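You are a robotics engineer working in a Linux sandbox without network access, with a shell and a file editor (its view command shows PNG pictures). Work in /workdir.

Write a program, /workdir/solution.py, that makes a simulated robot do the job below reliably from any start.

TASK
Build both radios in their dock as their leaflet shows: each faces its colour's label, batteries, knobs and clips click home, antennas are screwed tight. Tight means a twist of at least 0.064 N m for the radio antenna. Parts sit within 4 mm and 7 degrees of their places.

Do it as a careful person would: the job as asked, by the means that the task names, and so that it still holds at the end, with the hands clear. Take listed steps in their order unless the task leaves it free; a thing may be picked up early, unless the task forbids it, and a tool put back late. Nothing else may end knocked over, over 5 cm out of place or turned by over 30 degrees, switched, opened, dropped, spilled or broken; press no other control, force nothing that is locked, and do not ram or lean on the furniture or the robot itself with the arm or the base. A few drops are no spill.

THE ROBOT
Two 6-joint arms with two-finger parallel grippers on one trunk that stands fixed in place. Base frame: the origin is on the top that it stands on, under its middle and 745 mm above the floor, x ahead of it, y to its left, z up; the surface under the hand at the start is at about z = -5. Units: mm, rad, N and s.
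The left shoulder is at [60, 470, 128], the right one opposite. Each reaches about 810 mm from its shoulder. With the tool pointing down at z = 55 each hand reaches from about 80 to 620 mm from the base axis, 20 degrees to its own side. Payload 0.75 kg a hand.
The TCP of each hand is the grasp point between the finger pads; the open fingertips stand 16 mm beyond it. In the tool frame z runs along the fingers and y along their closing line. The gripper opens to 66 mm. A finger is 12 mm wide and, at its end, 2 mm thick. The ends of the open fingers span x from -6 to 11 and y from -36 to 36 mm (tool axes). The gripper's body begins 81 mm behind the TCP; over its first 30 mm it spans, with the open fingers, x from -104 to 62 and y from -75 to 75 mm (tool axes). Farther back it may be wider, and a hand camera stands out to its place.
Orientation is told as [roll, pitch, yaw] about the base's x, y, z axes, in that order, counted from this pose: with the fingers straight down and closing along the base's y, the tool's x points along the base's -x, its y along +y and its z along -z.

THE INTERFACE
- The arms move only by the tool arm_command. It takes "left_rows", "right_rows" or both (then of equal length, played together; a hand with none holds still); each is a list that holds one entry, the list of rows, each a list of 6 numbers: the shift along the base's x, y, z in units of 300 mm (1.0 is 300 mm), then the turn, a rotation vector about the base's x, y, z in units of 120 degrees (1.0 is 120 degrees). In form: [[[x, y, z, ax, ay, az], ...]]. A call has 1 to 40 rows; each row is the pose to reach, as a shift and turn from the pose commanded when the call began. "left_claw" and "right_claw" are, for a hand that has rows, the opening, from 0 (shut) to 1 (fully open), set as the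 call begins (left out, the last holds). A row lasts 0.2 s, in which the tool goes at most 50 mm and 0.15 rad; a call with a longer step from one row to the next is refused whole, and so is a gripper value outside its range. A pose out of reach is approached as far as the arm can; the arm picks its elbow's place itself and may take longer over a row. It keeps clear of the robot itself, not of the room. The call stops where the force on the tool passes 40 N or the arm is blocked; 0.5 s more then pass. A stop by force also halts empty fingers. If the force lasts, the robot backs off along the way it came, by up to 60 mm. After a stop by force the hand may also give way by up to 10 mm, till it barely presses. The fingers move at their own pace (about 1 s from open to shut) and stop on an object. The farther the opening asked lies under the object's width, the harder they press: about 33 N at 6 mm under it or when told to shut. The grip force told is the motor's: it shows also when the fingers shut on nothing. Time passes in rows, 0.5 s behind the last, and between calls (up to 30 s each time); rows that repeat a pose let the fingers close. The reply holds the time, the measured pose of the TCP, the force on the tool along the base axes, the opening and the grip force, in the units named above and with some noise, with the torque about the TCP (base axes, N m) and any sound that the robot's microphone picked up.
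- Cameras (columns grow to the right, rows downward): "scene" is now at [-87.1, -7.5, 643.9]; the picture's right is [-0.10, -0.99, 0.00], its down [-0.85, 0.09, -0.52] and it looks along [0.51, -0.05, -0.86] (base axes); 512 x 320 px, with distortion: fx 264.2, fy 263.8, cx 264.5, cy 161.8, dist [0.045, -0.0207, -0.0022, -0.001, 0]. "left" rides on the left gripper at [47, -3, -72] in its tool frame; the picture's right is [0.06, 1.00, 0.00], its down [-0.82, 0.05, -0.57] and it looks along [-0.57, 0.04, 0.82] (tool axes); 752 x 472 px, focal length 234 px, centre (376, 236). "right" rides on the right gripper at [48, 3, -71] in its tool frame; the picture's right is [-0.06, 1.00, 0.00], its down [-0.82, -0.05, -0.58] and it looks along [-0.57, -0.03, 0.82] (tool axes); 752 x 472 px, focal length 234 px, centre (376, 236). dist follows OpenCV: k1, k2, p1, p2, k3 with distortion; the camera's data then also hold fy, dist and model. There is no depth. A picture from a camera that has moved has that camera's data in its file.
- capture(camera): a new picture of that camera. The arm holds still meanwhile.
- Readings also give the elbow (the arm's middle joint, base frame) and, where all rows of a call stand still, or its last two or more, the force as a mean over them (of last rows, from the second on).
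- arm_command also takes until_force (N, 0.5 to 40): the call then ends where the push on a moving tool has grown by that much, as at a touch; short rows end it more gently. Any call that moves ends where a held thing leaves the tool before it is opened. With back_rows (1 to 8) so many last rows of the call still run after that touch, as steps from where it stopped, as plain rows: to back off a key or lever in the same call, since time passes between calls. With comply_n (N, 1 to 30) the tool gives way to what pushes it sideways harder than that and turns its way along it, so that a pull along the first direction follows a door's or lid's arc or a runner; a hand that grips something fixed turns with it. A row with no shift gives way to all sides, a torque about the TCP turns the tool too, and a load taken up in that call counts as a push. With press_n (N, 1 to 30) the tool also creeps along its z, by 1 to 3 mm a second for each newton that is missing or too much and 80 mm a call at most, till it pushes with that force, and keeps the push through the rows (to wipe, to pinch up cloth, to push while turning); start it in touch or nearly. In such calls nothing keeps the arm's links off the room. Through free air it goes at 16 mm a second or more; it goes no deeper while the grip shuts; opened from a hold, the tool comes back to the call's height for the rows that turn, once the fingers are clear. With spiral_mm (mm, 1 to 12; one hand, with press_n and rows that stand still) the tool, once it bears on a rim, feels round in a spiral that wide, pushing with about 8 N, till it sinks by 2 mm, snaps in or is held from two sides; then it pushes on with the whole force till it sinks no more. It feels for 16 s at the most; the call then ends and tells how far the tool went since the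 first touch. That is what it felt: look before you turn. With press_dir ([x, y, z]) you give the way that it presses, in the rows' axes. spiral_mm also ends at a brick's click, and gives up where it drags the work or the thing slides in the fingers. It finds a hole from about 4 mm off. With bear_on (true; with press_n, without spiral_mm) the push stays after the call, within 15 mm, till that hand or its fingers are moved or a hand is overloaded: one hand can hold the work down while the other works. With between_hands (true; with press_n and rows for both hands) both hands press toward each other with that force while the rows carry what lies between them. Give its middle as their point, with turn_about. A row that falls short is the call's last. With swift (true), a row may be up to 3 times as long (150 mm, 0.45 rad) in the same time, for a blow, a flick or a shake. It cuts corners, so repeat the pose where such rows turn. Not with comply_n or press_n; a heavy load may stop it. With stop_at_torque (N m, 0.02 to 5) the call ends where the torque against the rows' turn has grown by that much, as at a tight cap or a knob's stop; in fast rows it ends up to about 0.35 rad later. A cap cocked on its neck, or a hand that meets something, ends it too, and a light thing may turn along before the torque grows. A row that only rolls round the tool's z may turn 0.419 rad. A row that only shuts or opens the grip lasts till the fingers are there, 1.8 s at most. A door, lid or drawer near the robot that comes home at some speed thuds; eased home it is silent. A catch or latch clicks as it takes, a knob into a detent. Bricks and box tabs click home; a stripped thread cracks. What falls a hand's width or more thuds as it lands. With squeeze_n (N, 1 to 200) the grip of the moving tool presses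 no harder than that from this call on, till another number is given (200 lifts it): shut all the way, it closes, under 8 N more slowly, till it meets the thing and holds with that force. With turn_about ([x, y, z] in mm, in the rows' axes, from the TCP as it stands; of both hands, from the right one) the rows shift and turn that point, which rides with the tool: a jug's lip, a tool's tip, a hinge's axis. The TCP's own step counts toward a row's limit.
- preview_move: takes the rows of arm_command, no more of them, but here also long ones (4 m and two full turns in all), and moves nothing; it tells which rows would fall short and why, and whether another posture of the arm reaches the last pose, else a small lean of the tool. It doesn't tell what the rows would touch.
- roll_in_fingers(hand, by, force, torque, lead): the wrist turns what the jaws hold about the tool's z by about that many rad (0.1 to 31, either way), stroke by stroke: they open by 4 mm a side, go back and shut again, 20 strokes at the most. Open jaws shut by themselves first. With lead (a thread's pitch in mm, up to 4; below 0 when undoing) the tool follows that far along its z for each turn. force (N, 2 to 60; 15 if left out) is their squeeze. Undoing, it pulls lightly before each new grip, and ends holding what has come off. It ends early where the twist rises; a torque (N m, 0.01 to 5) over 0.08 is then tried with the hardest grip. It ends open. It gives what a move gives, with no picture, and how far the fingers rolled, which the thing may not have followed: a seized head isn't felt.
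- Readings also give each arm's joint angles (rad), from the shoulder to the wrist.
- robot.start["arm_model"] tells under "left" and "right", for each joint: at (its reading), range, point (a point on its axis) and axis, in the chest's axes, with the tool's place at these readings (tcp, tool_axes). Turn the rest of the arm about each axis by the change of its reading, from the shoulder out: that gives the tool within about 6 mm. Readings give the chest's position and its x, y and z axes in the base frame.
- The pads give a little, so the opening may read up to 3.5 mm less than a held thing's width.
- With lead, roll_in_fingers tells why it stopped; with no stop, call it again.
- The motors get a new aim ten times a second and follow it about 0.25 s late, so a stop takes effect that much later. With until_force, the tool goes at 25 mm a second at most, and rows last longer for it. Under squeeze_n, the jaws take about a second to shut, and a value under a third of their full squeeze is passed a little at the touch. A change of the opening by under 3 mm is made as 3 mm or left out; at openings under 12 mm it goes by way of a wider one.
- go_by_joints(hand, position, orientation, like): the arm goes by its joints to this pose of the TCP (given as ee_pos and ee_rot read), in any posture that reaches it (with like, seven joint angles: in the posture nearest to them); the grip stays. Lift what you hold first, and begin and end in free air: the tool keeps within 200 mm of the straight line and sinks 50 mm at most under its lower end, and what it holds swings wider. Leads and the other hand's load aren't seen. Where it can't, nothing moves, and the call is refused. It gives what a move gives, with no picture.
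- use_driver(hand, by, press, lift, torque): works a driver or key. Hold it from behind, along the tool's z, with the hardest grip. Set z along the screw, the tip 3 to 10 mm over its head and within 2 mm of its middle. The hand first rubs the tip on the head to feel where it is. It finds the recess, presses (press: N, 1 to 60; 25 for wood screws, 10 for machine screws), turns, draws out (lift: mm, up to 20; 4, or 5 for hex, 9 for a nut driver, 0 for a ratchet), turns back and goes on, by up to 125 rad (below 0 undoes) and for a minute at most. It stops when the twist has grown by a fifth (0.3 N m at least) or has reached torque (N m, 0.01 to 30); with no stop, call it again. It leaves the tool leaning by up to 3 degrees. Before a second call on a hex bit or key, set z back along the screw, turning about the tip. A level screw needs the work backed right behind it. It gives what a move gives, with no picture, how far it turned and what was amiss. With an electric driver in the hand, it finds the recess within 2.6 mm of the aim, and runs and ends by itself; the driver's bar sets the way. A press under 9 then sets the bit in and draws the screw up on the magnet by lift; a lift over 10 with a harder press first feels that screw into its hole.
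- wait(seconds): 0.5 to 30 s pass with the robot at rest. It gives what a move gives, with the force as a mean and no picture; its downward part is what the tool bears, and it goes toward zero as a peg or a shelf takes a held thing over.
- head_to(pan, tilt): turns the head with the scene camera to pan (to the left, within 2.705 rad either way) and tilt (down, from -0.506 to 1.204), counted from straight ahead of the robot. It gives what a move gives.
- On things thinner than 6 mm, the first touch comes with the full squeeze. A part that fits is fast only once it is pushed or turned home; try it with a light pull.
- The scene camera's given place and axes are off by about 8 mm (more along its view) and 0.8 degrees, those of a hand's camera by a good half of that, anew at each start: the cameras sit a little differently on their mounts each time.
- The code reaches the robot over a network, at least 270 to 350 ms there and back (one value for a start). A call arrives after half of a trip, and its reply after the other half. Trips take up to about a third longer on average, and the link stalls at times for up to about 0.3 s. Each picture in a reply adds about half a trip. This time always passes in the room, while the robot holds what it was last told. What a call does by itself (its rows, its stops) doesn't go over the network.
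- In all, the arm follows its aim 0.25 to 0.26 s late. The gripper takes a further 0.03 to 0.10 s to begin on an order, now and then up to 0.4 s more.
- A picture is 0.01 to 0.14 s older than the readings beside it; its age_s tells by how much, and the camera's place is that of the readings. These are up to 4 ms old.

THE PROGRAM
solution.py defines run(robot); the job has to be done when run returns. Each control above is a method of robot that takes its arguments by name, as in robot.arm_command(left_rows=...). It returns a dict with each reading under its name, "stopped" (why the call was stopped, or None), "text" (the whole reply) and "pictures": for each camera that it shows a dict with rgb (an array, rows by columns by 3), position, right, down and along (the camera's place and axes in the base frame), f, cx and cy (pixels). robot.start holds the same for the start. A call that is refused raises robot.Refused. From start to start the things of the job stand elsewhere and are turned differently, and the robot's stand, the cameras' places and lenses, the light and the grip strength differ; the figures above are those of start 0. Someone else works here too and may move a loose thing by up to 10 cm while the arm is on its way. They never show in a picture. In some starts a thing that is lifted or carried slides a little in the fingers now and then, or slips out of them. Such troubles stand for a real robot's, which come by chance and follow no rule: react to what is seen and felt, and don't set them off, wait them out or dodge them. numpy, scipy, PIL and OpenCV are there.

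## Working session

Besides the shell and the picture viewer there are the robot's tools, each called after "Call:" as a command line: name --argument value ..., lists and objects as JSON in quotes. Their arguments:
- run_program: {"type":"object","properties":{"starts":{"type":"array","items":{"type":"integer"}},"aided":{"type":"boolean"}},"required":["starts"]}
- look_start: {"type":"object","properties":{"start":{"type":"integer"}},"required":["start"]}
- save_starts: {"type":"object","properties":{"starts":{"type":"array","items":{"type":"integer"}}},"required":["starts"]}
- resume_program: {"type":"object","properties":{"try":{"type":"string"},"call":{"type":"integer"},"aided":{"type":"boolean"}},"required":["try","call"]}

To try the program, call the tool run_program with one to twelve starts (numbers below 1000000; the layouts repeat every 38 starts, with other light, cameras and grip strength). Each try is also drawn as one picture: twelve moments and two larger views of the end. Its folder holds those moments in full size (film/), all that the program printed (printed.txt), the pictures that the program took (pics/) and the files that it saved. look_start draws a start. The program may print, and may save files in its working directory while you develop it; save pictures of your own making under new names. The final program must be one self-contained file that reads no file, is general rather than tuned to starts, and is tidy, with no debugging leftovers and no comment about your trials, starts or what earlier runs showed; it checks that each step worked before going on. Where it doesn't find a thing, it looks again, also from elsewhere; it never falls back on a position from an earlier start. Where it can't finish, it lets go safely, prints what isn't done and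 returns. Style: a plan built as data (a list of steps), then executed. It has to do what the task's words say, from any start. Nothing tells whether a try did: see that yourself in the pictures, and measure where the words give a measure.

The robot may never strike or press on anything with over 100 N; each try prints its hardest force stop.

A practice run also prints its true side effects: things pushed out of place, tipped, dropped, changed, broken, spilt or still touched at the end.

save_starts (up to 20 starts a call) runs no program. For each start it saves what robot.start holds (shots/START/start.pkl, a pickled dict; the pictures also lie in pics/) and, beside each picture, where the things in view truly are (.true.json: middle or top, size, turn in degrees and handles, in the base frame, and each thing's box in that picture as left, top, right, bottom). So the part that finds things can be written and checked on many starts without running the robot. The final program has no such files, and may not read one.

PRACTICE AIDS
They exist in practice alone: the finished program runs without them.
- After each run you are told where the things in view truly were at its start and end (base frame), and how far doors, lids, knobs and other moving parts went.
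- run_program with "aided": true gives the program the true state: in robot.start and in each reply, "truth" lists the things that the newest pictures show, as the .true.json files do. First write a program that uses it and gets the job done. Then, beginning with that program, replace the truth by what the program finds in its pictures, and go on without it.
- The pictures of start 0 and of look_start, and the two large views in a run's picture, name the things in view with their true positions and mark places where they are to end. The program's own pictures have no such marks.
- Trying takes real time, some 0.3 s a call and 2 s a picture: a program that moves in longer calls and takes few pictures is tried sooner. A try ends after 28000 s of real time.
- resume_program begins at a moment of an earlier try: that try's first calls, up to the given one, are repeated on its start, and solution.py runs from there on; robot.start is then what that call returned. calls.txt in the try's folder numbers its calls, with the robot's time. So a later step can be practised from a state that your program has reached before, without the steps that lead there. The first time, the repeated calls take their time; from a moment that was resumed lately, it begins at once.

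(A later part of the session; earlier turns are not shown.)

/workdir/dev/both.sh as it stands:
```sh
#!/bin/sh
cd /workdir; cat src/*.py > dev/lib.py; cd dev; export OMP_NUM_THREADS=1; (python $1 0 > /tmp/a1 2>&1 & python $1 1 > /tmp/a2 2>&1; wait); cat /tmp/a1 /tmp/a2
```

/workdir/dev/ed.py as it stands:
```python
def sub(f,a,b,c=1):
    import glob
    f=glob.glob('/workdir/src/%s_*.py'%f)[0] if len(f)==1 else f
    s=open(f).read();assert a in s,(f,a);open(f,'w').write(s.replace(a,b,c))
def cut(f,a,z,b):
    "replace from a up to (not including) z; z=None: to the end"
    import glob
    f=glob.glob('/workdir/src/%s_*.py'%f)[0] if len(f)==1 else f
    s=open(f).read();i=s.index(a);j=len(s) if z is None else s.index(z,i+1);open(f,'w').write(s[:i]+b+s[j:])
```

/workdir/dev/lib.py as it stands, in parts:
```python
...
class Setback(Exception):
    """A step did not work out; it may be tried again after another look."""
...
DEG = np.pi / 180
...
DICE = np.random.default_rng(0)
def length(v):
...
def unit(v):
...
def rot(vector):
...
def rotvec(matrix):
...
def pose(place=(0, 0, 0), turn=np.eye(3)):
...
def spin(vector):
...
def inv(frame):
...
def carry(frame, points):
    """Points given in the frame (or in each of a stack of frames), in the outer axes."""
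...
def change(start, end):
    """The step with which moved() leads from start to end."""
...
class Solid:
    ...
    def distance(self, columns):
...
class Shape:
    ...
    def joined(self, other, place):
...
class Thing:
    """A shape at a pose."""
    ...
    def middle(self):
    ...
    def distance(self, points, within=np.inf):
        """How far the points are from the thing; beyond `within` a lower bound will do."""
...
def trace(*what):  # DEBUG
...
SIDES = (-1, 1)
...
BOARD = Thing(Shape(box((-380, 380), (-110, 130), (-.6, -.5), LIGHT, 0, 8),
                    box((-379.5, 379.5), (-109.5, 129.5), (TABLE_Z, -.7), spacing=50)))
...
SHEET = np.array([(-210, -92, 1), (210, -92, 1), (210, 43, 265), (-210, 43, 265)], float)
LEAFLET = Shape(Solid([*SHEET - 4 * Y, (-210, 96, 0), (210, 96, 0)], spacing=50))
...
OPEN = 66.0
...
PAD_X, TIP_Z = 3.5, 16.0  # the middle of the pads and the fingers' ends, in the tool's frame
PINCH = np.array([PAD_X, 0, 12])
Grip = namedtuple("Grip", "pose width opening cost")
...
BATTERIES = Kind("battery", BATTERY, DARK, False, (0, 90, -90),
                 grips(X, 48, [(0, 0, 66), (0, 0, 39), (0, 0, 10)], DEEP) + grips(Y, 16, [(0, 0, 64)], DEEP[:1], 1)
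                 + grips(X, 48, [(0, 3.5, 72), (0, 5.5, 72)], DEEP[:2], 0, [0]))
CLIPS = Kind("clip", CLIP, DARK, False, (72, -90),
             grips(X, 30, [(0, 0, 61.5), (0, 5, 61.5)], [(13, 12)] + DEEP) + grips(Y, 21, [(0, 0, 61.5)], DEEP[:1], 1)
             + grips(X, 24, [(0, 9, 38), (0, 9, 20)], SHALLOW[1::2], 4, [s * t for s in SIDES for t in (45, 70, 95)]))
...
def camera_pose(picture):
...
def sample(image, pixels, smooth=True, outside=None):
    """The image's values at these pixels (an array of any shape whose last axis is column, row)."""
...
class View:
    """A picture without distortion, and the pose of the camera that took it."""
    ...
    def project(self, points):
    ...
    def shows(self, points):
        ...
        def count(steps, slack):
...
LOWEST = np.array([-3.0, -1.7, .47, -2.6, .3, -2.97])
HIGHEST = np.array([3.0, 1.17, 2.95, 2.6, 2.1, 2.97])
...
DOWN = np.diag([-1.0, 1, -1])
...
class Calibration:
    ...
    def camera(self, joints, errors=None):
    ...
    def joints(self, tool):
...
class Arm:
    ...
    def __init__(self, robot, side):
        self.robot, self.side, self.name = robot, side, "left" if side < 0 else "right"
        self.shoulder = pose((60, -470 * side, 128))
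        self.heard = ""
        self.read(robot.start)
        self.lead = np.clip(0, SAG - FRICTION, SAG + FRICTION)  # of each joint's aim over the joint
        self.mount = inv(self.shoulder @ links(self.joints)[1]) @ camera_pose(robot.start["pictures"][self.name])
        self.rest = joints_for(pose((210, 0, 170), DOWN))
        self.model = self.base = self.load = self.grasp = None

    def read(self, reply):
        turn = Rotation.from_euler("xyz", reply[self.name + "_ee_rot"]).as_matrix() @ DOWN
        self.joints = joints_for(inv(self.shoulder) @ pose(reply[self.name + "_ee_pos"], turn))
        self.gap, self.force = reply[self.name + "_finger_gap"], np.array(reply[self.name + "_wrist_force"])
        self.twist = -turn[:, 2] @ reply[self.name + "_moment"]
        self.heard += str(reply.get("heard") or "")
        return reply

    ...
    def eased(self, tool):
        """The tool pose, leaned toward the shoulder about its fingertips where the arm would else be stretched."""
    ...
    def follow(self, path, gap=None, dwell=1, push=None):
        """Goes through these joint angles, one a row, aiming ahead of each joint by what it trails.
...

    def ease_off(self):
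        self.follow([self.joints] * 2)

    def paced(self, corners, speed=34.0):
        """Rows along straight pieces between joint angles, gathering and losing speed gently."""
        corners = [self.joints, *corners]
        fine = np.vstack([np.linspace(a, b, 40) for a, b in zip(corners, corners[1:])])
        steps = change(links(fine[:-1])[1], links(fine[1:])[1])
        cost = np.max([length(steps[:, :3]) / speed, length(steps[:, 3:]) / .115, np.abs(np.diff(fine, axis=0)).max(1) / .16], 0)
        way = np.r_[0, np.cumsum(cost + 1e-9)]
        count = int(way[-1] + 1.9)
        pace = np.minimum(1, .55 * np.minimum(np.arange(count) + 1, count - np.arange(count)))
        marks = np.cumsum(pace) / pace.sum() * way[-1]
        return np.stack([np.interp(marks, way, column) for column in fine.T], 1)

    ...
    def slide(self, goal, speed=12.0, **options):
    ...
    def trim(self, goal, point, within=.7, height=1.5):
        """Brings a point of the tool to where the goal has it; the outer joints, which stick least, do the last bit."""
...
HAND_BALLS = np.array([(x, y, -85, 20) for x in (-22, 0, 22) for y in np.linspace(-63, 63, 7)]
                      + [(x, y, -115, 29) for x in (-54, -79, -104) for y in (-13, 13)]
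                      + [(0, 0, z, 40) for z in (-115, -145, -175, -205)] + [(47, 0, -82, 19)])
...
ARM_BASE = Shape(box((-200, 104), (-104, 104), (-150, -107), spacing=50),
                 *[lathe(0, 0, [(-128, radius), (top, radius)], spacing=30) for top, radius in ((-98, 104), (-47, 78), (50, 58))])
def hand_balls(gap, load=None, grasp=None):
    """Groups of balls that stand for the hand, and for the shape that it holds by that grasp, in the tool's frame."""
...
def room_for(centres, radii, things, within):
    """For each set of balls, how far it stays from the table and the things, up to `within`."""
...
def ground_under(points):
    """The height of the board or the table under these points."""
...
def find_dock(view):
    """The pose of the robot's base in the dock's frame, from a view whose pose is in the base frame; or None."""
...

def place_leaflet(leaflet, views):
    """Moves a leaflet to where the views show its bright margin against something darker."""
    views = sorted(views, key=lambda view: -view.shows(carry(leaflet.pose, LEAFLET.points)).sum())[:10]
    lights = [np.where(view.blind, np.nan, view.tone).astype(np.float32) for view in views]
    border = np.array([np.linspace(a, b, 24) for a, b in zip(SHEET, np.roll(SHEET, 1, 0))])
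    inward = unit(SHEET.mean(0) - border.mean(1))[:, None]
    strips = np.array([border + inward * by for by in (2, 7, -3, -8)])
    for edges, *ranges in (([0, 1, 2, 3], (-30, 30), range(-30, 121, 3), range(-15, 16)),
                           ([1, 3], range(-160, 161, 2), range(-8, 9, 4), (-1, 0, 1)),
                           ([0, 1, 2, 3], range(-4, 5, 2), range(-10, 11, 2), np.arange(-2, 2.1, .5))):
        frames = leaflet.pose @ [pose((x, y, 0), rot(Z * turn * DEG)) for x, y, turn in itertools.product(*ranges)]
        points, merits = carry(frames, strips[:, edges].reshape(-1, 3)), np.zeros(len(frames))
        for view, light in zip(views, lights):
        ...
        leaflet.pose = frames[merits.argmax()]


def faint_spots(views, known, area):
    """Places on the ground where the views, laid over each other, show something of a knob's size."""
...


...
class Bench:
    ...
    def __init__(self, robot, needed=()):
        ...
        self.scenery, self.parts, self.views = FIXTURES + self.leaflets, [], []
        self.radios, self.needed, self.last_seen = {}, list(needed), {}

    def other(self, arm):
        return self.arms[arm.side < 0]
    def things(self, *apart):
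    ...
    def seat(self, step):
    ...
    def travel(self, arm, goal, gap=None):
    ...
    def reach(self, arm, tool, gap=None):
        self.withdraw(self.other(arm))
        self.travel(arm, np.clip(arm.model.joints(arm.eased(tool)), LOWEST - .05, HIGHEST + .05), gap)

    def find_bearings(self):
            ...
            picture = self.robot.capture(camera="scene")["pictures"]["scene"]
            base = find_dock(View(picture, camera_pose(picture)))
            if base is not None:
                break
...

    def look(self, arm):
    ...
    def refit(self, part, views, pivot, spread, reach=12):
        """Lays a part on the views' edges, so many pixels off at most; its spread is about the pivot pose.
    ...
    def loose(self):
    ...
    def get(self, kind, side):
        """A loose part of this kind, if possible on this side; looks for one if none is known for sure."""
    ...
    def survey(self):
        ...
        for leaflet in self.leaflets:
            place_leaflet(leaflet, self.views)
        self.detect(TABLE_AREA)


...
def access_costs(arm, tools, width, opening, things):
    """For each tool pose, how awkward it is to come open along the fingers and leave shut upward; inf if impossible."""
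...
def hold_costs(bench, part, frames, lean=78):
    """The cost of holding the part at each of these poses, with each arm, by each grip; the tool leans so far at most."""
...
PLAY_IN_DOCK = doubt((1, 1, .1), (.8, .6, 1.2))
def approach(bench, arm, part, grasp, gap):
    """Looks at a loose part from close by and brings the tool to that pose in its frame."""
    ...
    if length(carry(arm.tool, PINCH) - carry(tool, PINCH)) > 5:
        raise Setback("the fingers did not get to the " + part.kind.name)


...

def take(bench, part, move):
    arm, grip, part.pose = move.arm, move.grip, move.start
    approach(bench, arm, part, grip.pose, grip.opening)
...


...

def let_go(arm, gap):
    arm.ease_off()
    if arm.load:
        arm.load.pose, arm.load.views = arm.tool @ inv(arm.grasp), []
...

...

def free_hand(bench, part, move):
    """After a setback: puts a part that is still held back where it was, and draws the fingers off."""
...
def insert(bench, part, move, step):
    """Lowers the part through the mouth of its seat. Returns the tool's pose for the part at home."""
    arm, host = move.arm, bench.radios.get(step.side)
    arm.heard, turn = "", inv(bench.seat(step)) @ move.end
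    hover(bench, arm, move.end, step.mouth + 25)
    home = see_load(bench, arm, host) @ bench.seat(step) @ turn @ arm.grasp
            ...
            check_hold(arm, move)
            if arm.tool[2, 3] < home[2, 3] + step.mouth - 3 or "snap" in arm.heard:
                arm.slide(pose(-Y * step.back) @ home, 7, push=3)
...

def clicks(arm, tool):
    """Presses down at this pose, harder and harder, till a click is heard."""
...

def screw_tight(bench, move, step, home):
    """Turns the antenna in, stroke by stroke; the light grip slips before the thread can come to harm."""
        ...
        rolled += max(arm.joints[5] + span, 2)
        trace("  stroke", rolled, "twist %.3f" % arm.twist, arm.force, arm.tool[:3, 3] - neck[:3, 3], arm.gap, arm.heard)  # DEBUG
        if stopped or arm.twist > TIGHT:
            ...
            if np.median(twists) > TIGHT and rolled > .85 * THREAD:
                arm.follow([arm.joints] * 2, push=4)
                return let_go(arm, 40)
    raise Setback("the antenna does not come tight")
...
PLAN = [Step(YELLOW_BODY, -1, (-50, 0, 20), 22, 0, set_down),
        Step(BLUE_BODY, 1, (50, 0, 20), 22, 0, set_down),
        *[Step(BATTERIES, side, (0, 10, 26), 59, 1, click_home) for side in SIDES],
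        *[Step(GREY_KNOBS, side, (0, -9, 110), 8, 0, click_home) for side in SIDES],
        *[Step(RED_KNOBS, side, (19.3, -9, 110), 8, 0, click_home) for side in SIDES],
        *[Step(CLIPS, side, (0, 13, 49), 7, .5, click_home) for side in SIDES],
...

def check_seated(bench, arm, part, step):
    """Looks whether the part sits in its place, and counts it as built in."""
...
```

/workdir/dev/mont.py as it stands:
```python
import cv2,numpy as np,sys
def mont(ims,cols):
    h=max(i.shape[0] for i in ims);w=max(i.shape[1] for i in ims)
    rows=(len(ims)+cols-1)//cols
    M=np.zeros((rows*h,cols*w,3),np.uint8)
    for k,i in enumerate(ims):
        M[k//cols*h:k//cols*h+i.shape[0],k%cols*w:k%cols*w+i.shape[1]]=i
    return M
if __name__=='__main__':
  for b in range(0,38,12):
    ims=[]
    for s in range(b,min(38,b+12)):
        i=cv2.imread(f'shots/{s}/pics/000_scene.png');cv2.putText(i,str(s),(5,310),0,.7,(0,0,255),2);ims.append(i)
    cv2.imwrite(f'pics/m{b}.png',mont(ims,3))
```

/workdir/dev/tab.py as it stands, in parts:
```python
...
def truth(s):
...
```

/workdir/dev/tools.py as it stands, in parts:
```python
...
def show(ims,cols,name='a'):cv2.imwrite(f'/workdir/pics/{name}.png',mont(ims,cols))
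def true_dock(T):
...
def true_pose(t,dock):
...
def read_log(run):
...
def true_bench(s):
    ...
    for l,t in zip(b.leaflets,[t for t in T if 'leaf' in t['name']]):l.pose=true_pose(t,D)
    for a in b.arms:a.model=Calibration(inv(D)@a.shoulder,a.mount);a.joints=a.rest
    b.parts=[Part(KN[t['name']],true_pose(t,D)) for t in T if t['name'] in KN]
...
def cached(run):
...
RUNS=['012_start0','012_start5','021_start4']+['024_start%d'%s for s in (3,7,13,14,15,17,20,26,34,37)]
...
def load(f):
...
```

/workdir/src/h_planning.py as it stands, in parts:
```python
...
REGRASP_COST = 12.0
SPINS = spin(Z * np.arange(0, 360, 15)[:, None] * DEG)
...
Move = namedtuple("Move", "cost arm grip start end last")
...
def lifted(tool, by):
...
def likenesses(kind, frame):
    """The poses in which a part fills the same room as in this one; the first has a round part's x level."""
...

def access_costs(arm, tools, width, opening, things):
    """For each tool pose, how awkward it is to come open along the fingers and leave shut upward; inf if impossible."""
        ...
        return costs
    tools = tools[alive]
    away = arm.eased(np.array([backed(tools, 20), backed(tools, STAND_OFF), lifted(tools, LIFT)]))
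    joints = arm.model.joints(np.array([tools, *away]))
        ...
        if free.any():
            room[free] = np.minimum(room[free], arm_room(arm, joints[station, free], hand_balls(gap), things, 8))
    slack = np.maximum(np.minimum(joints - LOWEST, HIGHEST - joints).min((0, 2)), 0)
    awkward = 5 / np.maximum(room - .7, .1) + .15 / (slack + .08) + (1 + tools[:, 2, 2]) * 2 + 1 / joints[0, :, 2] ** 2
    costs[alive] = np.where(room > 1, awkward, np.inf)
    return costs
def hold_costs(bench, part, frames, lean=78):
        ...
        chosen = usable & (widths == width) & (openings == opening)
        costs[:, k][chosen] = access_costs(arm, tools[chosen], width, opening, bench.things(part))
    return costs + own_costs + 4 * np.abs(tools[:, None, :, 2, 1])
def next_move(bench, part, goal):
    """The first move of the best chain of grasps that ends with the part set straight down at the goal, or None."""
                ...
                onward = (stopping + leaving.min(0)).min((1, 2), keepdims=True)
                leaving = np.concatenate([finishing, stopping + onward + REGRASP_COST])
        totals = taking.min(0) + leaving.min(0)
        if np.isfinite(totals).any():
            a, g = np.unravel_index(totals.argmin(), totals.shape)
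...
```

```bash
cd /workdir && grep -A7 -B1 '#39[5-9]' runs/029_start2/trace.txt | cut -c1-150; grep -B3 -A3 '#13[2-5]' runs/029_start7/trace.txt | cut -c1-150; cat > /tmp/t.py <<'E'
import sys;sys.path.insert(0,'/workdir/dev')
from tools import *
def sh(run,a,b,txt=0):
    L=read_log(run);D=true_dock([t for n,kw,o in L[:60] for t in o.get('truth') or []])
    for i in range(a,b):
        n,kw,o=L[i]
        if n!='arm_command':continue
        h='left' if 'left_rows' in kw else 'right'
        print(i,h,len(kw[h+'_rows'][0]),carry(inv(D),o[h+'_ee_pos']).round(1),o[h+'_wrist_force'],o[h+'_finger_gap'],o[h+'_joint angles'])
        if txt:print([k for k in o if not k.startswith(('left','right','chest','head'))],[l for l in o['text'].split('\n') if ':' not in l[:22]])
    print([ (true_pose(t,D)[:3,3].round(),t['yaw']-rotvec(D[:3,:3])[2]/DEG) for t in L[0][2]['truth'] if 'leaf' in t['name']])
sh('029_start4',298,304);sh('029_start6',448,451,1);sh('029_start2',398,402);sh('029_start7',132,134)
for r in ('029_start2','029_start7'):
    b,_=load('/workdir/runs/%s/state0.pkl'%r);print([(l.pose[:3,3].round(),rotvec(l.pose[:3,:3])[2]/DEG) for l in b.leaflets])
E
python /tmp/t.py; grep -h 'pressed.*snap' -B12 runs/029*/trace.txt | awk '/moved/{k=$2} /pressed.*snap/{a[k]=a[k] " " $2 $4","$5","$6")"} END{for(k in a)print k,a[k]}'
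```

```text
  confirm 0.89 112.14 
trim 5 (1.2 -0.9 -0.2) (0.1 0 -0.2)
  gripped 55.6 (0.7 0 0.4 0.1 0.6 0)
  #134 blue body 1.00 moved (0 0 -0.7 -0.1 0.4 0.2) true (140.8 6.5 82) err (-1.1 -0.3 0.1) tilt 94/94
  parked (0 0 -1.2 -0.2 0 -0.1) (0.5 1.6 3.3)
== blue body 1 right 24.15 (60.2 -165.1 -11.1) (0 0 1) lean [21, 75] (56, 66.0, 1.0)
  #141 blue body 0.68 true (144.1 2.9 26.6) err (-0.4 -0.6 4.2) tilt 90/96
298 left 5 [-28.1 -11.4 151. ] [-0.2, 2.6, 10.2] 13.7 [1.136, 0.606, 0.0, 0.908, -0.033, 1.733, -0.496]
299 left 5 [-28.1 -11.5 149.3] [-2.6, 6.2, 18.2] 13.7 [1.134, 0.611, 0.0, 0.906, -0.03, 1.735, -0.496]
300 left 5 [-27.  -11.3 147.3] [-0.9, 4.0, 23.4] 13.3 [1.134, 0.611, 0.0, 0.911, -0.028, 1.726, -0.497]
301 left 3 [-27.  -10.8 147.5] [2.5, -5.0, 5.3] 13.3 [1.133, 0.611, 0.0, 0.911, -0.026, 1.724, -0.503]
302 left 2 [-28.  -11.  148.7] [-2.8, 5.7, -1.6] 26.2 [1.133, 0.609, 0.0, 0.908, -0.026, 1.73, -0.503]
303 left 6 [-22.7 -10.6 194. ] [0.1, -0.1, -3.2] 26.2 [1.134, 0.621, 0.0, 0.735, -0.021, 1.848, -0.506]
[(array([285., 279., -10.]), np.float64(-8.347214634264745))]
448 right 5 [ 298.3 -134.2   38.7] [-0.9, 1.7, 1.9] 41.5 [1.789, -0.051, 0.0, 2.773, -1.199, 1.098, 2.653]
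['stopped', 'text', 'time_s', 'truth', 'pictures'] ["right hand out of reach, approached as far as the arm can: row 1 (row 1: the arm would meet the robot's body; short by 6.0 mm and 0.0 rad)", "right joints allow a turn about the tool's z of: [0.0, -2.443]"]
449 right 5 [ 298.3 -134.2   38.7] [-1.8, 0.9, 2.3] 41.5 [1.789, -0.051, 0.0, 2.773, -1.199, 1.098, 2.653]
['stopped', 'text', 'time_s', 'truth', 'pictures'] ["right hand out of reach, approached as far as the arm can: row 1 (row 1: the arm would meet the robot's body; short by 6.0 mm and 0.0 rad)", "right joints allow a turn about the tool's z of: [0.0, -2.443]"]
450 right 5 [ 298.3 -134.2   38.7] [-1.0, 0.5, 2.8] 41.5 [1.789, -0.051, 0.0, 2.773, -1.199, 1.098, 2.653]
['stopped', 'text', 'time_s', 'truth', 'pictures'] ["right hand out of reach, approached as far as the arm can: row 1 (row 1: the arm would meet the robot's body; short by 6.0 mm and 0.0 rad)", "right joints allow a turn about the tool's z of: [0.0, -2.443]"]
[(array([-225.,  314.,  -10.]), np.float64(-0.4875570600912482)), (array([252., 301., -10.]), np.float64(-2.487557060091248))]
398 right 33 [213.9  67.7  83.8] [-3.4, -3.7, -0.3] 65.9 [0.843, 0.227, 0.0, 1.799, -0.255, 1.34, 2.065]
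400 right 29 [103.5 169.1  55.5] [10.1, 9.3, 0.5] 42.2 [0.684, 0.901, 0.0, 0.742, 0.084, 1.833, -0.585]
[(array([242., 298., -10.]), np.float64(1.9841149825786601)), (array([-225.,  313.,  -10.]), np.float64(-0.015885017421339853))]
132 right 5 [ 28.7 149.7  50.6] [1.0, 1.7, -6.8] 55.6 [0.97, 0.799, 0.0, 0.927, -0.112, 1.194, -2.794]
133 right 26 [148.8   6.3  91.1] [2.1, 1.5, 1.1] 55.6 [0.991, 0.332, 0.0, 1.583, -0.127, 1.365, -0.562]
[(array([-231.,  336.,  -10.]), np.float64(3.4804292594152457)), (array([247., 298., -10.]), np.float64(3.4804292594152457))]
[(array([-228.,  314.,  -10.]), np.float64(0.0)), (array([338., 354., -10.]), np.float64(1.4999999999999998))]
[(array([-234.,  337.,  -10.]), np.float64(3.0000000000000004)), (array([214., 297., -10.]), np.float64(4.5))]
clip  20(-0.9,1.1,0.2) 20(0.2,1,0.5) 28(-1,0.4,0.3) 28(1.7,0.3,-0.4) 28(-0.8,0.7,-0.3) 28(-1,1,-0.7) 28(-0.1,0.3,0.3) 28(0.1,0.2,0.2) 28(1,1.4,-0.2) 28(0.7,0.4,-0.4) 20(-0.4,0.9,0.3) 20(1.3,-0.3,1.3) 28(-0.5,0.8,-0.3) 28(0.2,0.8,0.1)
battery  28(-0.3,0.8,0) 12(-0.3,3.2,0.1) 20(-1.9,1.1,0.7) 20(-0.1,1,0.6) 20(1.5,0.3,0) 28(-0.6,0.6,0) 20(-1.2,0.9,0.4) 28(-1.1,0.5,0.1) 20(0.8,0.8,0.4) 28(-0.9,1.3,-1.3) 20(0.8,1,0.4) 20(0.8,0.2,0.6) 20(0.2,-0.4,0.6) 20(-1.7,0.6,0.2) 20(0.6,0.9,0.4)
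red  28(0.8,0.3,-3) 28(0.7,-0.1,-0.6) 20(1,0.2,-0.6) 20(0.3,-0.4,-1.6) 12(0.6,-0.1,-0.8) 20(0.9,-1.5,0) 28(2.1,-0.4,-2.8) 28(0,0.1,-4.3) 20(0.7,-0.3,-1.9) 12(0.6,0.5,-0.9) 28(-1,1.3,-1.4) 12(-0.3,0.3,0.1) 20(0.7,-1.4,-0.3) 20(0,-0.2,-0.2)
grey  28(-0.1,-0.7,-1.7) 20(-0.3,-0.7,-0.3) 28(-0.8,-0.6,-1.9) 20(0,-0.2,-1.4) 20(0.4,-0.1,0.3) 20(1.3,0.6,-1.8) 28(-1.2,-1.3,-1.8) 20(0.7,-0.9,-0.9) 20(0.7,-2.6,-1.4) 20(0.2,-0.5,-0.5) 20(-0.2,-0.8,-0.5) 28(1.5,-0.5,-5.6) 20(0.2,-2,0.3) 28(1.4,-0.3,-2.8)
```

```bash
cd /workdir && cat > dev/t_l.py <<'E'
from tools import *
def benches():
    for r in RUNS:
        b=cached(r);yield r,b,sorted([true_pose(t,b.D) for t in b.truth if 'leaf' in t['name']],key=lambda p:p[0,3])
    for r in sorted(glob.glob('/workdir/runs/029*')):
        b,st=load(r+'/state0.pkl');T=truth(int(r.split('start')[1]));D=true_dock(T);yield r,b,sorted([true_pose(t,D) for t in T if 'leaf' in t['name']],key=lambda p:p[0,3])
if __name__=='__main__':
  A=[]
  for s in range(38):
    T=truth(s);D=true_dock(T);A+=[[*true_pose(t,D)[:2,3],rotvec(true_pose(t,D)[:3,:3])[2]/DEG,'radio' in t['name']] for t in T if 'leaf' in t['name']]
  A=np.array(A)
  for m in (A[:,0]<0,A[:,0]>0):print(m.sum(),A[m].min(0),A[m].max(0))
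  ims=[]
  for r,b,P in itertools.islice(benches(),11,17):
    for p in P:
        u,v=np.meshgrid(np.arange(-300,300,2.),np.arange(330,-20,-2.));up=unit(SHEET[3]-SHEET[0])
        pts=carry(p,u[...,None]*X+v[...,None]*up+(0,-92,1))
        w=np.array([v.shows(pts)*1. for v in b.views])[...,None];c=np.array([sample(v.rgb,v.project(pts)) for v in b.views])
        ims.append(((w*c).sum(0)/(w.sum(0)+1e-6)).astype(np.uint8)[...,::-1].copy())
  show(ims,4)
E
cat src/*.py > dev/lib.py; python dev/t_l.py
```

```text
37 [-233.73  312.92   -0.49    0.  ] [-224.23  335.83    3.48    0.  ]
37 [209.83 257.33  -8.35   1.  ] [314.14 312.14   7.41   1.  ]
```

View /workdir/pics/a.png

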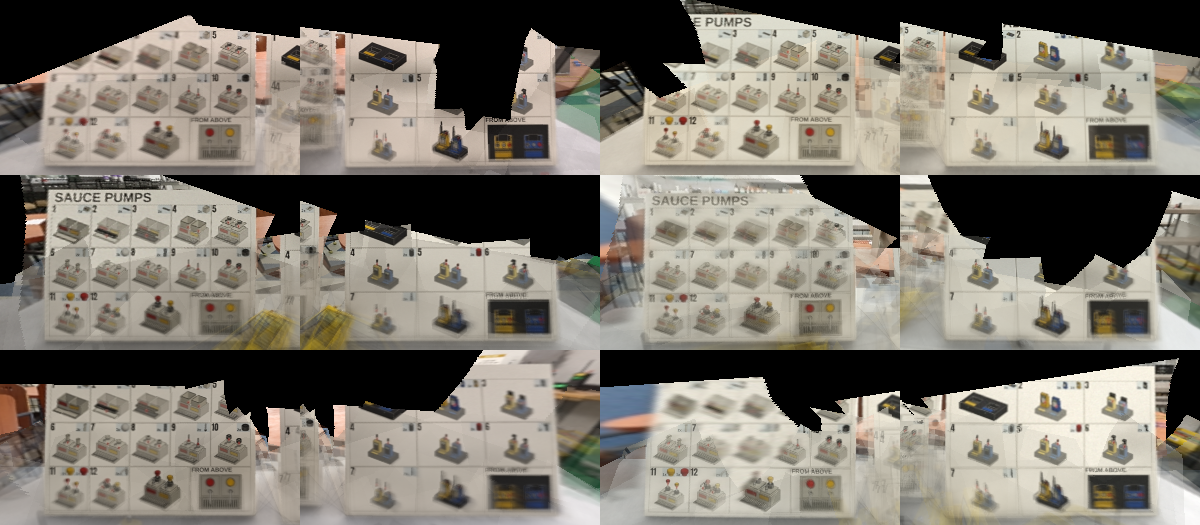

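```bash
cd /workdir && cat > /tmp/t.py <<'E'
import sys;sys.path.insert(0,'/workdir/dev')
from t_l import *
from scipy.signal import find_peaks
S=np.zeros((2,2,330,460))
for r,b,P in benches():
    for k,p in enumerate(P):
        u,v=np.meshgrid(np.arange(-230,230,1.),np.arange(-10,320,1.));up=unit(SHEET[3]-SHEET[0])
        pts=carry(p,u[...,None]*X+v[...,None]*up+(0,-92,1))
        for v in b.views:w=v.shows(pts);S[k,0]+=w*sample(v.tone,v.project(pts));S[k,1]+=w
for k in (0,1):
    m=S[k,0]/(S[k,1]+1e-9)
    for ax,o in((0,-230),(1,-10)):
        q=np.percentile(m,75,axis=ax);i,pr=find_peaks(-q,prominence=.015);print(k,ax,i+o,pr['prominences'])
E
python /tmp/t.py
```

```text
0 0 [-165 -148 -122  -87  -64  -42   -1   16   40   79   97  121  158  176  200  217] [0.1  0.04 0.03 0.02 0.03 0.04 0.02 0.04 0.07 0.06 0.06 0.08 0.12 0.03 0.03 0.02]
0 1 [ -5  31  82  98 121 185 211 224 270 285 309] [0.05 0.03 0.02 0.1  0.19 0.07 0.02 0.23 0.04 0.02 0.09]
1 0 [-201 -147  -67  -16   11   66  120  148  211  223] [0.04 0.04 0.08 0.05 0.09 0.03 0.08 0.02 0.02 0.02]
1 1 [ -4   8  97 171 185 204 269 310 317] [0.02 0.02 0.08 0.02 0.11 0.02 0.05 0.12 0.02]
```

```bash
cd /workdir && cat > /tmp/e.py <<'E'
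import sys;sys.path.insert(0,'dev')
from ed import *
cut('f','def place_leaflet','def faint_spots','''def leaflet_lines(columns):
    """The level and the upright lines that frame a leaflet's pictures: points on them and on either side."""
    foot, up = SHEET[:2].mean(0), unit(SHEET[3] - SHEET[0])
    level = [foot + x * X + v * up for v in (9, 97, 185, 270) for x in range(-180, 181, 15)]
    upright = [foot + x * X + v * up for x in np.linspace(-201, 201, columns + 1) for v in range(15, 270, 12)]
    return [np.array([points + by * across for by in (0, -5, 5)]) for points, across in ((level, up), (upright, X))]


def place_leaflet(leaflet, views):
    """Moves a leaflet to where the views show the thin lines of its grid."""
    views = sorted(views, key=lambda view: -view.shows(carry(leaflet.pose, LEAFLET.points)).sum())[:10]
    lights = [np.where(view.blind, np.nan, view.tone).astype(np.float32) for view in views]

    def search(start, lines, *ranges):
        x, y, turn = np.array(list(itertools.product(*ranges))).T[..., None]
        frames, merits = start @ pose(x * X + y * Y, rot(turn * DEG * Z)), 0
        points = carry(frames, lines.reshape(-1, 3))
        for view, light in zip(views, lights):
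            tones = sample(light, view.project(points), True, np.nan).reshape(len(frames), 3, -1)
            depth = tones[:, 1:].min(1) - tones[:, 0] - np.abs(tones[:, 1] - tones[:, 2]) / 2
            merits += np.nansum(np.clip(depth, -.01, .04), 1)
        return merits.max(), frames[merits.argmax()]

    found, (_, rough) = [], search(leaflet.pose, leaflet_lines(1)[0], (0,), range(-40, 121, 2), np.arange(-15, 15, .7))
    for columns in (3, 4, 5):
        lines = np.hstack(leaflet_lines(columns))
        _, frame = search(rough, lines, range(-120, 121, 2), (-3, 0, 3), (0,))
        found.append(search(frame, lines, range(-3, 4), range(-4, 5), np.arange(-1, 1.1, .25)))
    leaflet.pose = max(found, key=lambda one: one[0])[1]


''')
E
python /tmp/e.py; cat > dev/t_l2.py <<'E'
from t_l import *
for r,b,P in itertools.islice(benches(),int(sys.argv[1]),99,2):
    o=[];t0=time.time()
    for s,p in zip(SIDES,P):
        l=Thing(LEAFLET,pose((s*240,250,-10)));place_leaflet(l,b.views);c=change(p,l.pose);o+=['%.0f %.0f %.1f |'%(c[0],c[1],c[5]/DEG)]
    print(r[-8:],*o,'%.0fs'%(time.time()-t0))
E
sh dev/both.sh t_l2.py; grep -A4  -E '^== (clip|red)' runs/029_start2/trace.txt | cut -c1-150 | grep -B1 -A3 '#40[0-9]'; grep 'found clip' runs/029_start2/trace.txt
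```

```text
2_start0 -0 -3 -0.5 | 1 -3 -0.8 | 2s
1_start4 -1 -1 0.7 | 0 0 0.3 | 2s
4_start7 -1 1 0.2 | 1 -0 0.2 | 2s
_start14 0 1 -0.3 | 1 -1 0.2 | 2s
_start17 -0 -1 -0.7 | 1 -1 0.2 | 2s
_start26 -2 2 -1.1 | 0 -0 -0.3 | 2s
_start37 -0 3 -0.9 | -1 -1 0.3 | 2s
9_start1 -2 -3 0.7 | -0 -1 -0.3 | 2s
9_start3 0 -4 -0.5 | -0 -1 0.5 | 2s
9_start6 0 -1 -0.0 | 0 -1 0.1 | 2s
9_start8 1 -2 -0.5 | 1 -2 0.1 | 2s
2_start5 -0 -3 -0.5 | -1 1 0.2 | 2s
4_start3 0 0 -1.2 | 1 -1 0.5 | 2s
_start13 -0 1 -0.3 | 0 -2 0.6 | 2s
_start15 0 -2 -0.8 | -134 -6 0.3 | 2s
_start20 0 1 -0.0 | 1 -1 -0.2 | 2s
_start34 -0 1 -0.5 | -0 -0 0.6 | 2s
9_start0 -0 -1 -0.3 | 0 -2 0.1 | 2s
9_start2 -1 1 -0.3 | 1 0 0.0 | 2s
9_start4 -511 31 8.3 | 1s
9_start7 -1 2 -0.5 | 1 -0 0.2 | 2s
== clip 1 right 50.25 (325 -32 7) (0 0 1) lean [33, 52] (30, 42, 2.0)
  #401 clip 1.00 true (183 124.7 -6.1) err (0.5 0.1 1.5) tilt 79/79
  confirm 0.71 98.67 
  gripped 28.9 (-0.3 0 0.4 -0.2 -0.2 0)
  #410 clip 0.95 moved (2.2 -0.1 1.6 0 -3.1 -0.4) true (326.7 -38 46.6) err (-0.4 0.4 -1.7) tilt 0/3
  found clip (-298.1 7 3.4) 0.81/0.97 tilt 72 err 0.5
  found clip (152 138.5 -1.8) 0.57/0.64 tilt 79 err 4.5
  found clip (152.1 136.4 2.1) 0.66/0.88 tilt 79 err 1.7
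```

```bash
cd /workdir && cat > /tmp/t.py <<'E'
import sys;sys.path.insert(0,'/workdir/dev')
from tools import *
import re
for r in sorted(glob.glob('/workdir/runs/029*')):
    L=read_log(r.split('/')[-1]);b,_=load(r+'/state0.pkl');last=-9
    for i,(n,kw,o) in enumerate(L):
        if 'out of reach' in o.get('text',''):
            if i-last>2:
                a=b.arms['right_rows' in kw];a.read(o);B=hand_balls(a.gap)
                print(r[-2:],i,a.joints.round(2),'room base',[round((a.base.distance(carry(a.tool,g[:,:3]))-g[:,3]).min()) for g in B],re.search(r'can: (.*)',o['text']).group(1)[:150],len(kw[a.name+'_rows'][0]))
            last=i
E
python /tmp/t.py
```

```text
t6 438 [ 1.84 -0.11  2.76 -1.1   1.13  2.58] room base [19, 37, 32] row 18 (row 18: the arm would meet the robot's body; short by 3.0 mm and 0.017 rad) 20
t6 456 [ 1.89 -0.09  2.77 -1.1   1.17  2.64] room base [14, 35, 31] row 1 (row 1: the arm would meet the robot's body; short by 6.0 mm and 0.017 rad) 5
```

```bash
cd /workdir && cat > dev/t_n.py <<'E'
from tools import *
C=[(13,BATTERIES,40,93),(16,BATTERIES,-38,83),(16,CLIPS,-280,99),(20,BATTERIES,75,87),(26,BATTERIES,-31,-96),(26,CLIPS,-347,24),(29,BATTERIES,73,-91),(34,BATTERIES,14,-104),(36,CLIPS,378,-24)]
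def case(s,k,x,y):
    b=true_bench(s);p=min([p for p in b.parts if p.kind is k],key=lambda p:length(p.middle[:2]-(x,y)))
    for st in PLAN:
        if st.kind is k:break
        q=max([q for q in b.loose() if q.kind is st.kind],key=lambda q:q.middle[0]*st.side)
        if st.side in b.radios:b.parts.remove(q);h=b.radios[st.side];h.shape=h.shape.joined(q.shape,st.seat)
        else:q.pose=b.seat(st);b.radios[st.side]=q
    return b,p,[st for st in PLAN if st.kind is k and st.side*x>0][0]
if __name__=='__main__':
  ims=[]
  for c in C:
    b,p,st=case(*c);im=np.full((300,400,3),255,np.uint8)
    for t in sorted(b.things(),key=lambda t:t is not BOARD):
        for s in t.shape.solids:
            P=carry(t.pose,s.corners)[:,:2];P=(P[:,None]+s.rounding*np.array([(1,0),(0,1),(-1,0),(0,-1)])).reshape(-1,2);u=cv2.convexHull(((P-p.middle[:2])*(2,-2)+(200,150)).astype(np.int32))
            cv2.polylines(im,[u],True,(0,0,255) if t is p else (0,0,0),1)
    h=hold_costs(b,p,p.pose[None]);b0=true_bench(c[0]);p0=min(b0.parts,key=lambda q:length(q.middle-p.middle))
    cv2.putText(im,'%d n=%d early %d z%.0f ax %s'%(c[0],np.isfinite(h).sum(),np.isfinite(hold_costs(b0,p0,p0.pose[None])).sum(),p.middle[2],p.pose[2,:3].round(1)),(3,14),0,.5,(255,0,0),1);ims.append(cv2.rectangle(im,(0,0),(399,299),(128,128,128)))
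  show(ims,3)
E
python dev/t_n.py
```

```text
(no output)
```

View /workdir/pics/a.png

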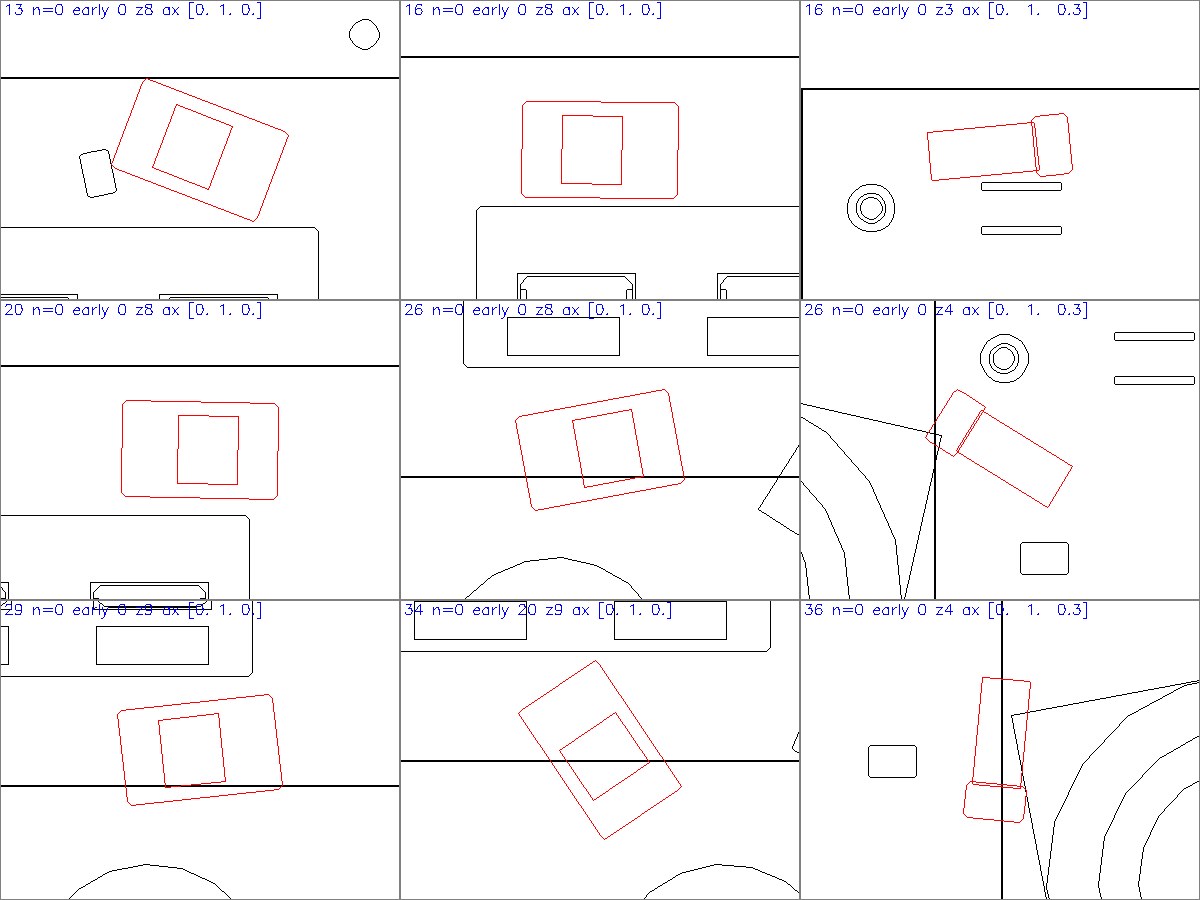

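```bash
cd /workdir && cat > /tmp/t.py <<'E'
import sys;sys.path.insert(0,'/workdir/dev')
from t_n import *
for c in C:
    b,p,st=case(*c);G=p.kind.grips;o=[]
    for rx,rz in itertools.product((0,-12,12,-24,24),(0,-18,18)):
        p.kind.grips=[g._replace(pose=g.pose@pose(PINCH)@spin(np.array([rx,0,rz])*DEG)@pose(-PINCH)) for g in G]
        h=hold_costs(b,p,p.pose[None])
        if np.isfinite(h).any():o.append('%d/%d:%d(%.0f)'%(rx,rz,np.isfinite(h).sum(),h.min()))
    p.kind.grips=G
    # shut fingers on top / beside
    N=4000;R=rot(DICE.normal(size=(N,3))*(.5,.5,0))@rot(Z*DICE.uniform(-3.14,3.14,(N,1)))@DOWN
    P=carry(p.pose,p.shape.points);top=P[P[:,2]>P[:,2].max()-2].mean(0)
    T=pose(top,R)@pose((-PAD_X,0,-TIP_Z));n=[np.isfinite(access_costs(a,T,0,0,b.things(p))).sum() for a in b.arms]
    print(c[0],p.kind.name,*o,'top',n)
E
python /tmp/t.py
```

```text
13 battery 0/-18:8(8) -12/-18:1(12) -12/18:4(7) 12/-18:1(12) 12/18:3(7) top [np.int64(584), np.int64(730)]
16 battery top [np.int64(785), np.int64(140)]
16 clip 0/18:1(15) -12/18:1(11) -24/0:9(8) -24/-18:11(8) -24/18:9(8) 24/0:17(8) 24/-18:14(7) 24/18:13(8) top [np.int64(2019), np.int64(0)]
20 battery 0/-18:2(8) -12/-18:3(7) 12/-18:3(7) top [np.int64(166), np.int64(886)]
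26 battery top [np.int64(29), np.int64(35)]
26 clip 0/18:2(7) -12/18:2(8) -24/0:1(17) -24/-18:1(17) -24/18:1(10) 24/0:2(9) 24/-18:1(17) 24/18:1(10) top [np.int64(736), np.int64(0)]
29 battery 0/18:2(11) -12/18:4(5) 12/0:2(11) 12/18:2(5) -24/18:1(21) 24/18:10(5) top [np.int64(19), np.int64(142)]
34 battery 0/-18:6(5) -12/0:2(7) -12/18:2(7) 12/0:1(15) 12/-18:3(7) 12/18:2(6) -24/0:2(8) -24/-18:1(15) -24/18:1(10) 24/0:2(8) 24/-18:11(6) top [np.int64(323), np.int64(138)]
36 clip -12/0:1(15) -12/-18:10(8) 12/-18:10(8) -24/0:3(10) -24/-18:8(9) 24/-18:4(10) top [np.int64(0), np.int64(824)]
```

```bash
cd /workdir && cat > /tmp/e.py <<'E'
import sys;sys.path.insert(0,'dev')
from ed import *
# leaflets
sub('f','''            merits += np.nansum(np.clip(depth, -.01, .04), 1)
''','''            merits += np.nansum(np.clip(depth, -.01, .04) - .02 * (tones[:, 1:].max(1) < np.nanmedian(tones) - .5), 1)
''')
sub('g','''            base = find_dock(View(picture, camera_pose(picture)))
''','''            self.overview = View(picture, camera_pose(picture))
            base = find_dock(self.overview)
''')
sub('g','place_leaflet(leaflet, self.views)','place_leaflet(leaflet, [self.overview, *self.views])')
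sub('g','''{}, list(needed), {}
''','''{}, list(needed), {}
        self.overview, self.barred = None, []  # the head's view; tool poses that could not be reached
''')
# barred poses
sub('g','''        self.travel(arm, np.clip(arm.model.joints(arm.eased(tool)), LOWEST - .05, HIGHEST + .05), gap)
''','''        self.barred.append(tool)
        self.travel(arm, np.clip(arm.model.joints(arm.eased(tool)), LOWEST - .05, HIGHEST + .05), gap)
        self.barred.pop()
''')
sub('i','''        raise Setback("the fingers did not get''','''        bench.barred.append(tool)
        raise Setback("the fingers did not get''')
sub('h','def access_costs(arm, tools, width, opening, things):','def access_costs(bench, arm, tools, width, opening, part):')
sub('h','hand_balls(gap), things, 8))','hand_balls(gap), things, 8))')
sub('h','    tools = tools[alive]\n','    tools, things = tools[alive], bench.things(part)\n')
sub('h','''    costs[alive] =''','''    awkward += np.maximum(22 - (arm.base.distance(carry(tools, HAND_BALLS[:, :3])) - HAND_BALLS[:, 3]).min(1), 0) / 2
    for barred in bench.barred:
        awkward += 20 * np.exp(-length(change(barred, tools) / np.repeat([90, .3], 3)) ** 2)
    costs[alive] =''')
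sub('h','access_costs(arm, tools[chosen], width, opening, bench.things(part))','access_costs(bench, arm, tools[chosen], width, opening, part)')
sub('dev/tools.py','a.joints=a.rest','a.joints=a.rest;a.base=Thing(ARM_BASE,inv(D)@a.shoulder)')
sub('h','''stopping + onward + REGRASP_COST])
''','''stopping + onward + REGRASP_COST])
            leaving[len(goals):] += (length(stops[:, :3, 3] - part.middle) / 80)[:, None, None]
''')
open('src/h_planning.py','a').write('''

def next_drag(bench, part):
    """How the shut fingertips can draw a part that is hemmed in to a freer place, or None."""
    things, points = bench.things(part), carry(part.pose, part.shape.points)
    turns = rot(DICE.normal(size=(3000, 3)) * (.45, .45, 0)) @ rot(Z * DICE.uniform(-np.pi, np.pi, (3000, 1))) @ DOWN
    tools = pose(points[points[:, 2] > points[:, 2].max() - 4].mean(0), turns[turns[:, 2, 2] < -.6]) @ pose((-PAD_X, 0, -TIP_Z))
    starting, drags = np.array([access_costs(bench, arm, tools, 0, 0, part) for arm in bench.arms]), []
    for distance, heading in itertools.product((20, 40, 65), range(0, 360, 20)):
        way = pose(np.linspace(0, distance, 9)[:, None] * (rot(Z * heading * DEG) @ X))
        room = room_for(carry(way, points + 6 * Z), 0, things, 4)
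        if room.min() > room[0] - 1 or room.min() > 2:
            gain = np.sort(hold_costs(bench, part, likenesses(part.kind, way[-1] @ part.pose)[:1]), None)[:12]
            cost = np.minimum(gain, 40).mean() + distance / 20 + 8 * (ground_under(carry(way[-1], part.middle)) < points[:, 2].min() - 5)
            for arm, costs in zip(bench.arms, starting):
                best = np.argsort(costs)[:40]
                totals = cost + costs[best] + sum(access_costs(bench, arm, way[k] @ tools[best], 0, 0, part) for k in (4, 8))
                grip = Grip(inv(part.pose) @ tools[best[totals.argmin()]], 0, 0, 0)
                drags.append(Move(totals.min(), arm, grip, part.pose, way[-1] @ part.pose, False))
    return min((drag for drag in drags if drag.cost < np.inf), key=lambda drag: drag.cost, default=None)
''')
sub('i','def free_hand(','''def drag(bench, part, move):
    """Draws the part along the ground under the fingertips."""
    arm, shift = move.arm, move.end[:3, 3] - move.start[:3, 3]
    approach(bench, arm, part, move.grip.pose, 0)
    start = part.pose @ move.grip.pose
    arm.slide(start, push=6)
    trace("  drag0", change(start, arm.tool)[:3], arm.force)  # DEBUG
    arm.slide(pose(shift) @ start, 5, push=6)
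    trace("  drag1", shift, change(start, arm.tool)[:3], arm.force)  # DEBUG
    part.pose = pose(change(start, arm.tool)[:3] * (1, 1, 0)) @ part.pose
    part.views, part.doubtful, bench.views = [], True, []
    let_go(arm, 0)


def free_hand(''')
sub('j','''bench.seat(step))
    if move is None''','''bench.seat(step)) or next_drag(bench, part)
    if move is None''')
sub('j','''        take(bench, part, move)
''','''        if not move.grip.width:
            return drag(bench, part, move)
        take(bench, part, move)
''')
# clicking
cut('i','def clicks','def screw_tight','''def clicks(arm, tool, bias, count=1):
    """Presses down at this pose, harder and harder and against any drift, till so many clicks are heard."""
    aside = bias
    for force in (12, 20, 28, 30, 32, 34):
        if arm.clicks < count:
            arm.follow([arm.model.joints(pose(aside) @ tool)] * 4, push=force)
            aside = np.clip(aside + (carry(tool, PINCH) - carry(arm.tool, PINCH)) * (1, 1, 0), -7, 7)
            trace("  pressed", force, arm.clicks, change(tool, arm.tool) * [1, 1, 1, 57, 57, 57], arm.force)  # DEBUG
    return arm.clicks >= count


def press_on_top(bench, arm, step):
    """Presses a part that is in its seat with the shut fingertips."""
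    view, host = bench.look(arm), bench.radios[step.side]
    bench.refit(host, [view], host.pose, PLAY_IN_DOCK)
    top = carry(arm.model.camera(arm.joints) @ inv(view.pose) @ bench.seat(step), step.kind.shape.high * Z + 3 * step.back * Y)
    tools = arm.eased(pose(top, DOWN) @ SPINS @ pose((-PAD_X, 0, -TIP_Z)))
    tool = tools[access_costs(bench, arm, lifted(tools, 4), 0, 0, arm.load).argmin()]
    bench.reach(arm, lifted(tool, 35), 0)
    arm.trim(lifted(tool, 18), PINCH)
    arm.slide(tool, 4, push=3)
    clicks(arm, tool, -3 * step.back * Y, arm.clicks + 1)
    let_go(arm, 0)
    arm.grip(OPEN)


def click_home(bench, move, step, home):
    clicks(move.arm, home, -2 * step.back * Y)
    let_go(move.arm, move.grip.opening, 5)


''')
sub('i','''def let_go(arm, gap):
    arm.ease_off()
''','''def let_go(arm, gap, push=0):
    """Opens the fingers, while the hand bears down with no more than the push, and draws them off."""
    arm.follow([arm.joints] * 2, push=push)
''')
sub('i','''                arm.follow([arm.joints] * 2, push=4)
                return let_go(arm, 40)''','''                return let_go(arm, 40, 4)''')
sub('i','    arm.ease_off()\n','    arm.follow([arm.joints] * 2, push=0)\n')
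cut('d','    def ease_off','    def paced','')
sub('i','or "snap" in arm.heard','or arm.clicks > 0')
sub('i','arm.heard, turn = "",','arm.clicks, turn = 0,')
sub('i',', arm.gap, arm.heard)',', arm.gap)')
sub('d','self.heard = ""','self.clicks = 0  # snaps heard, less the pops of what came loose again')
sub('d','''        self.heard += str(reply.get("heard") or "")
''','''        heard = str(reply.get("heard"))
        self.clicks += heard.count("snap") - heard.count("pop")
''')
sub('j','def check_seated','''def check_clicks(bench, arm, part, step):
    """Presses on the radio's parts, the newest first, while one has not clicked or has popped out again."""
    wanted = step.fasten is click_home
    bench.parts.remove(part)
    try:
        for other in PLAN[PLAN.index(step)::-1]:
            if other.side == step.side and other.fasten is click_home and arm.clicks < wanted:
                press_on_top(bench, arm, other)
    finally:
        bench.parts.append(part)
    if arm.clicks < wanted:
        raise Setback("the %s did not click home" % step.kind.name)


def check_seated''')
sub('j','''            check_seated(''','''            check_clicks(bench, move.arm, part, step)
            check_seated(''')
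E
python /tmp/e.py; sh dev/both.sh t_l2.py | awk '{printf "%s; ", $0}'; cat > dev/t_n2.py <<'E'
from t_n import *
for c in C[int(sys.argv[1])::2]:
    b,p,st=case(*c);o=[];t0=time.time()
    for k in range(3):
        m=next_drag(b,p)
        if not m:o+=['NONE'];break
        o+=[m.arm.name,'%.0f'%m.cost,(m.end-m.start)[:2,3].round(),'lean %.0f'%(np.arccos(-(m.start@m.grip.pose)[2,2])/DEG)];p.pose=m.end;m=next_move(b,p,b.seat(st))
        if m:o+=['-> %.0f'%m.cost];break
    print(c[0],p.kind.name,*o,'%.0fs'%(time.time()-t0))
E
sh dev/both.sh t_n2.py
```

```text
/workdir/dev/lib.py:1072: RuntimeWarning: All-NaN slice encountered;   merits += np.nansum(np.clip(depth, -.01, .04) - .02 * (tones[:, 1:].max(1) < np.nanmedian(tones) - .5), 1); 2_start0 -0 -2 -0.8 | 1 -3 -0.8 | 2s; 1_start4 -1 -1 0.7 | 0 0 0.3 | 2s; 4_start7 -1 1 0.2 | 1 -0 0.2 | 2s; _start14 0 1 -0.3 | 1 -1 0.2 | 2s; _start17 -0 -1 -0.7 | 1 -1 0.2 | 2s; _start26 -2 2 -1.1 | 0 -0 -0.3 | 2s; _start37 -0 3 -0.9 | -1 -1 0.3 | 2s; 9_start1 -2 -3 0.7 | -0 -1 -0.3 | 2s; 9_start3 0 -4 -0.5 | -0 -1 0.5 | 2s; 9_start6 0 -1 -0.0 | 0 -1 0.0 | 2s; 9_start8 -0 -2 -0.3 | 1 -2 0.1 | 2s; /workdir/dev/lib.py:1072: RuntimeWarning: All-NaN slice encountered;   merits += np.nansum(np.clip(depth, -.01, .04) - .02 * (tones[:, 1:].max(1) < np.nanmedian(tones) - .5), 1); 2_start5 -0 -3 -0.5 | -1 1 0.2 | 2s; 4_start3 0 0 -1.2 | 1 -1 0.5 | 2s; _start13 -0 1 -0.3 | 0 -2 0.6 | 2s; _start15 0 -2 -0.8 | -134 -6 0.3 | 2s; _start20 0 1 -0.0 | 1 -1 -0.2 | 2s; _start34 -0 1 -0.5 | -0 -0 0.6 | 2s; 9_start0 -0 -1 -0.3 | 0 -2 0.1 | 2s; 9_start2 -1 1 -0.3 | 1 0 0.0 | 2s; 9_start4 -511 31 8.3 | 1s; 9_start7 -1 2 -0.5 | 1 -0 0.2 | 2s; 13 battery right 10 [10. 17.] lean 15 -> 56 4s
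16 clip left 7 [-3. 20.] lean 3 -> 42 3s
26 battery left 13 [-65.   0.] lean 23 -> 34 3s
29 battery right 11 [ 38. -14.] lean 14 -> 51 4s
36 clip right 13 [-11.  64.] lean 7 -> 46 2s
16 battery left 10 [-20.  35.] lean 8 -> 35 5s
20 battery right 10 [31. 26.] lean 10 -> 34 5s
26 clip left 10 [38. 14.] lean 26 -> 46 3s
34 battery left 18 [-33. -56.] lean 11 -> 38 4s
```

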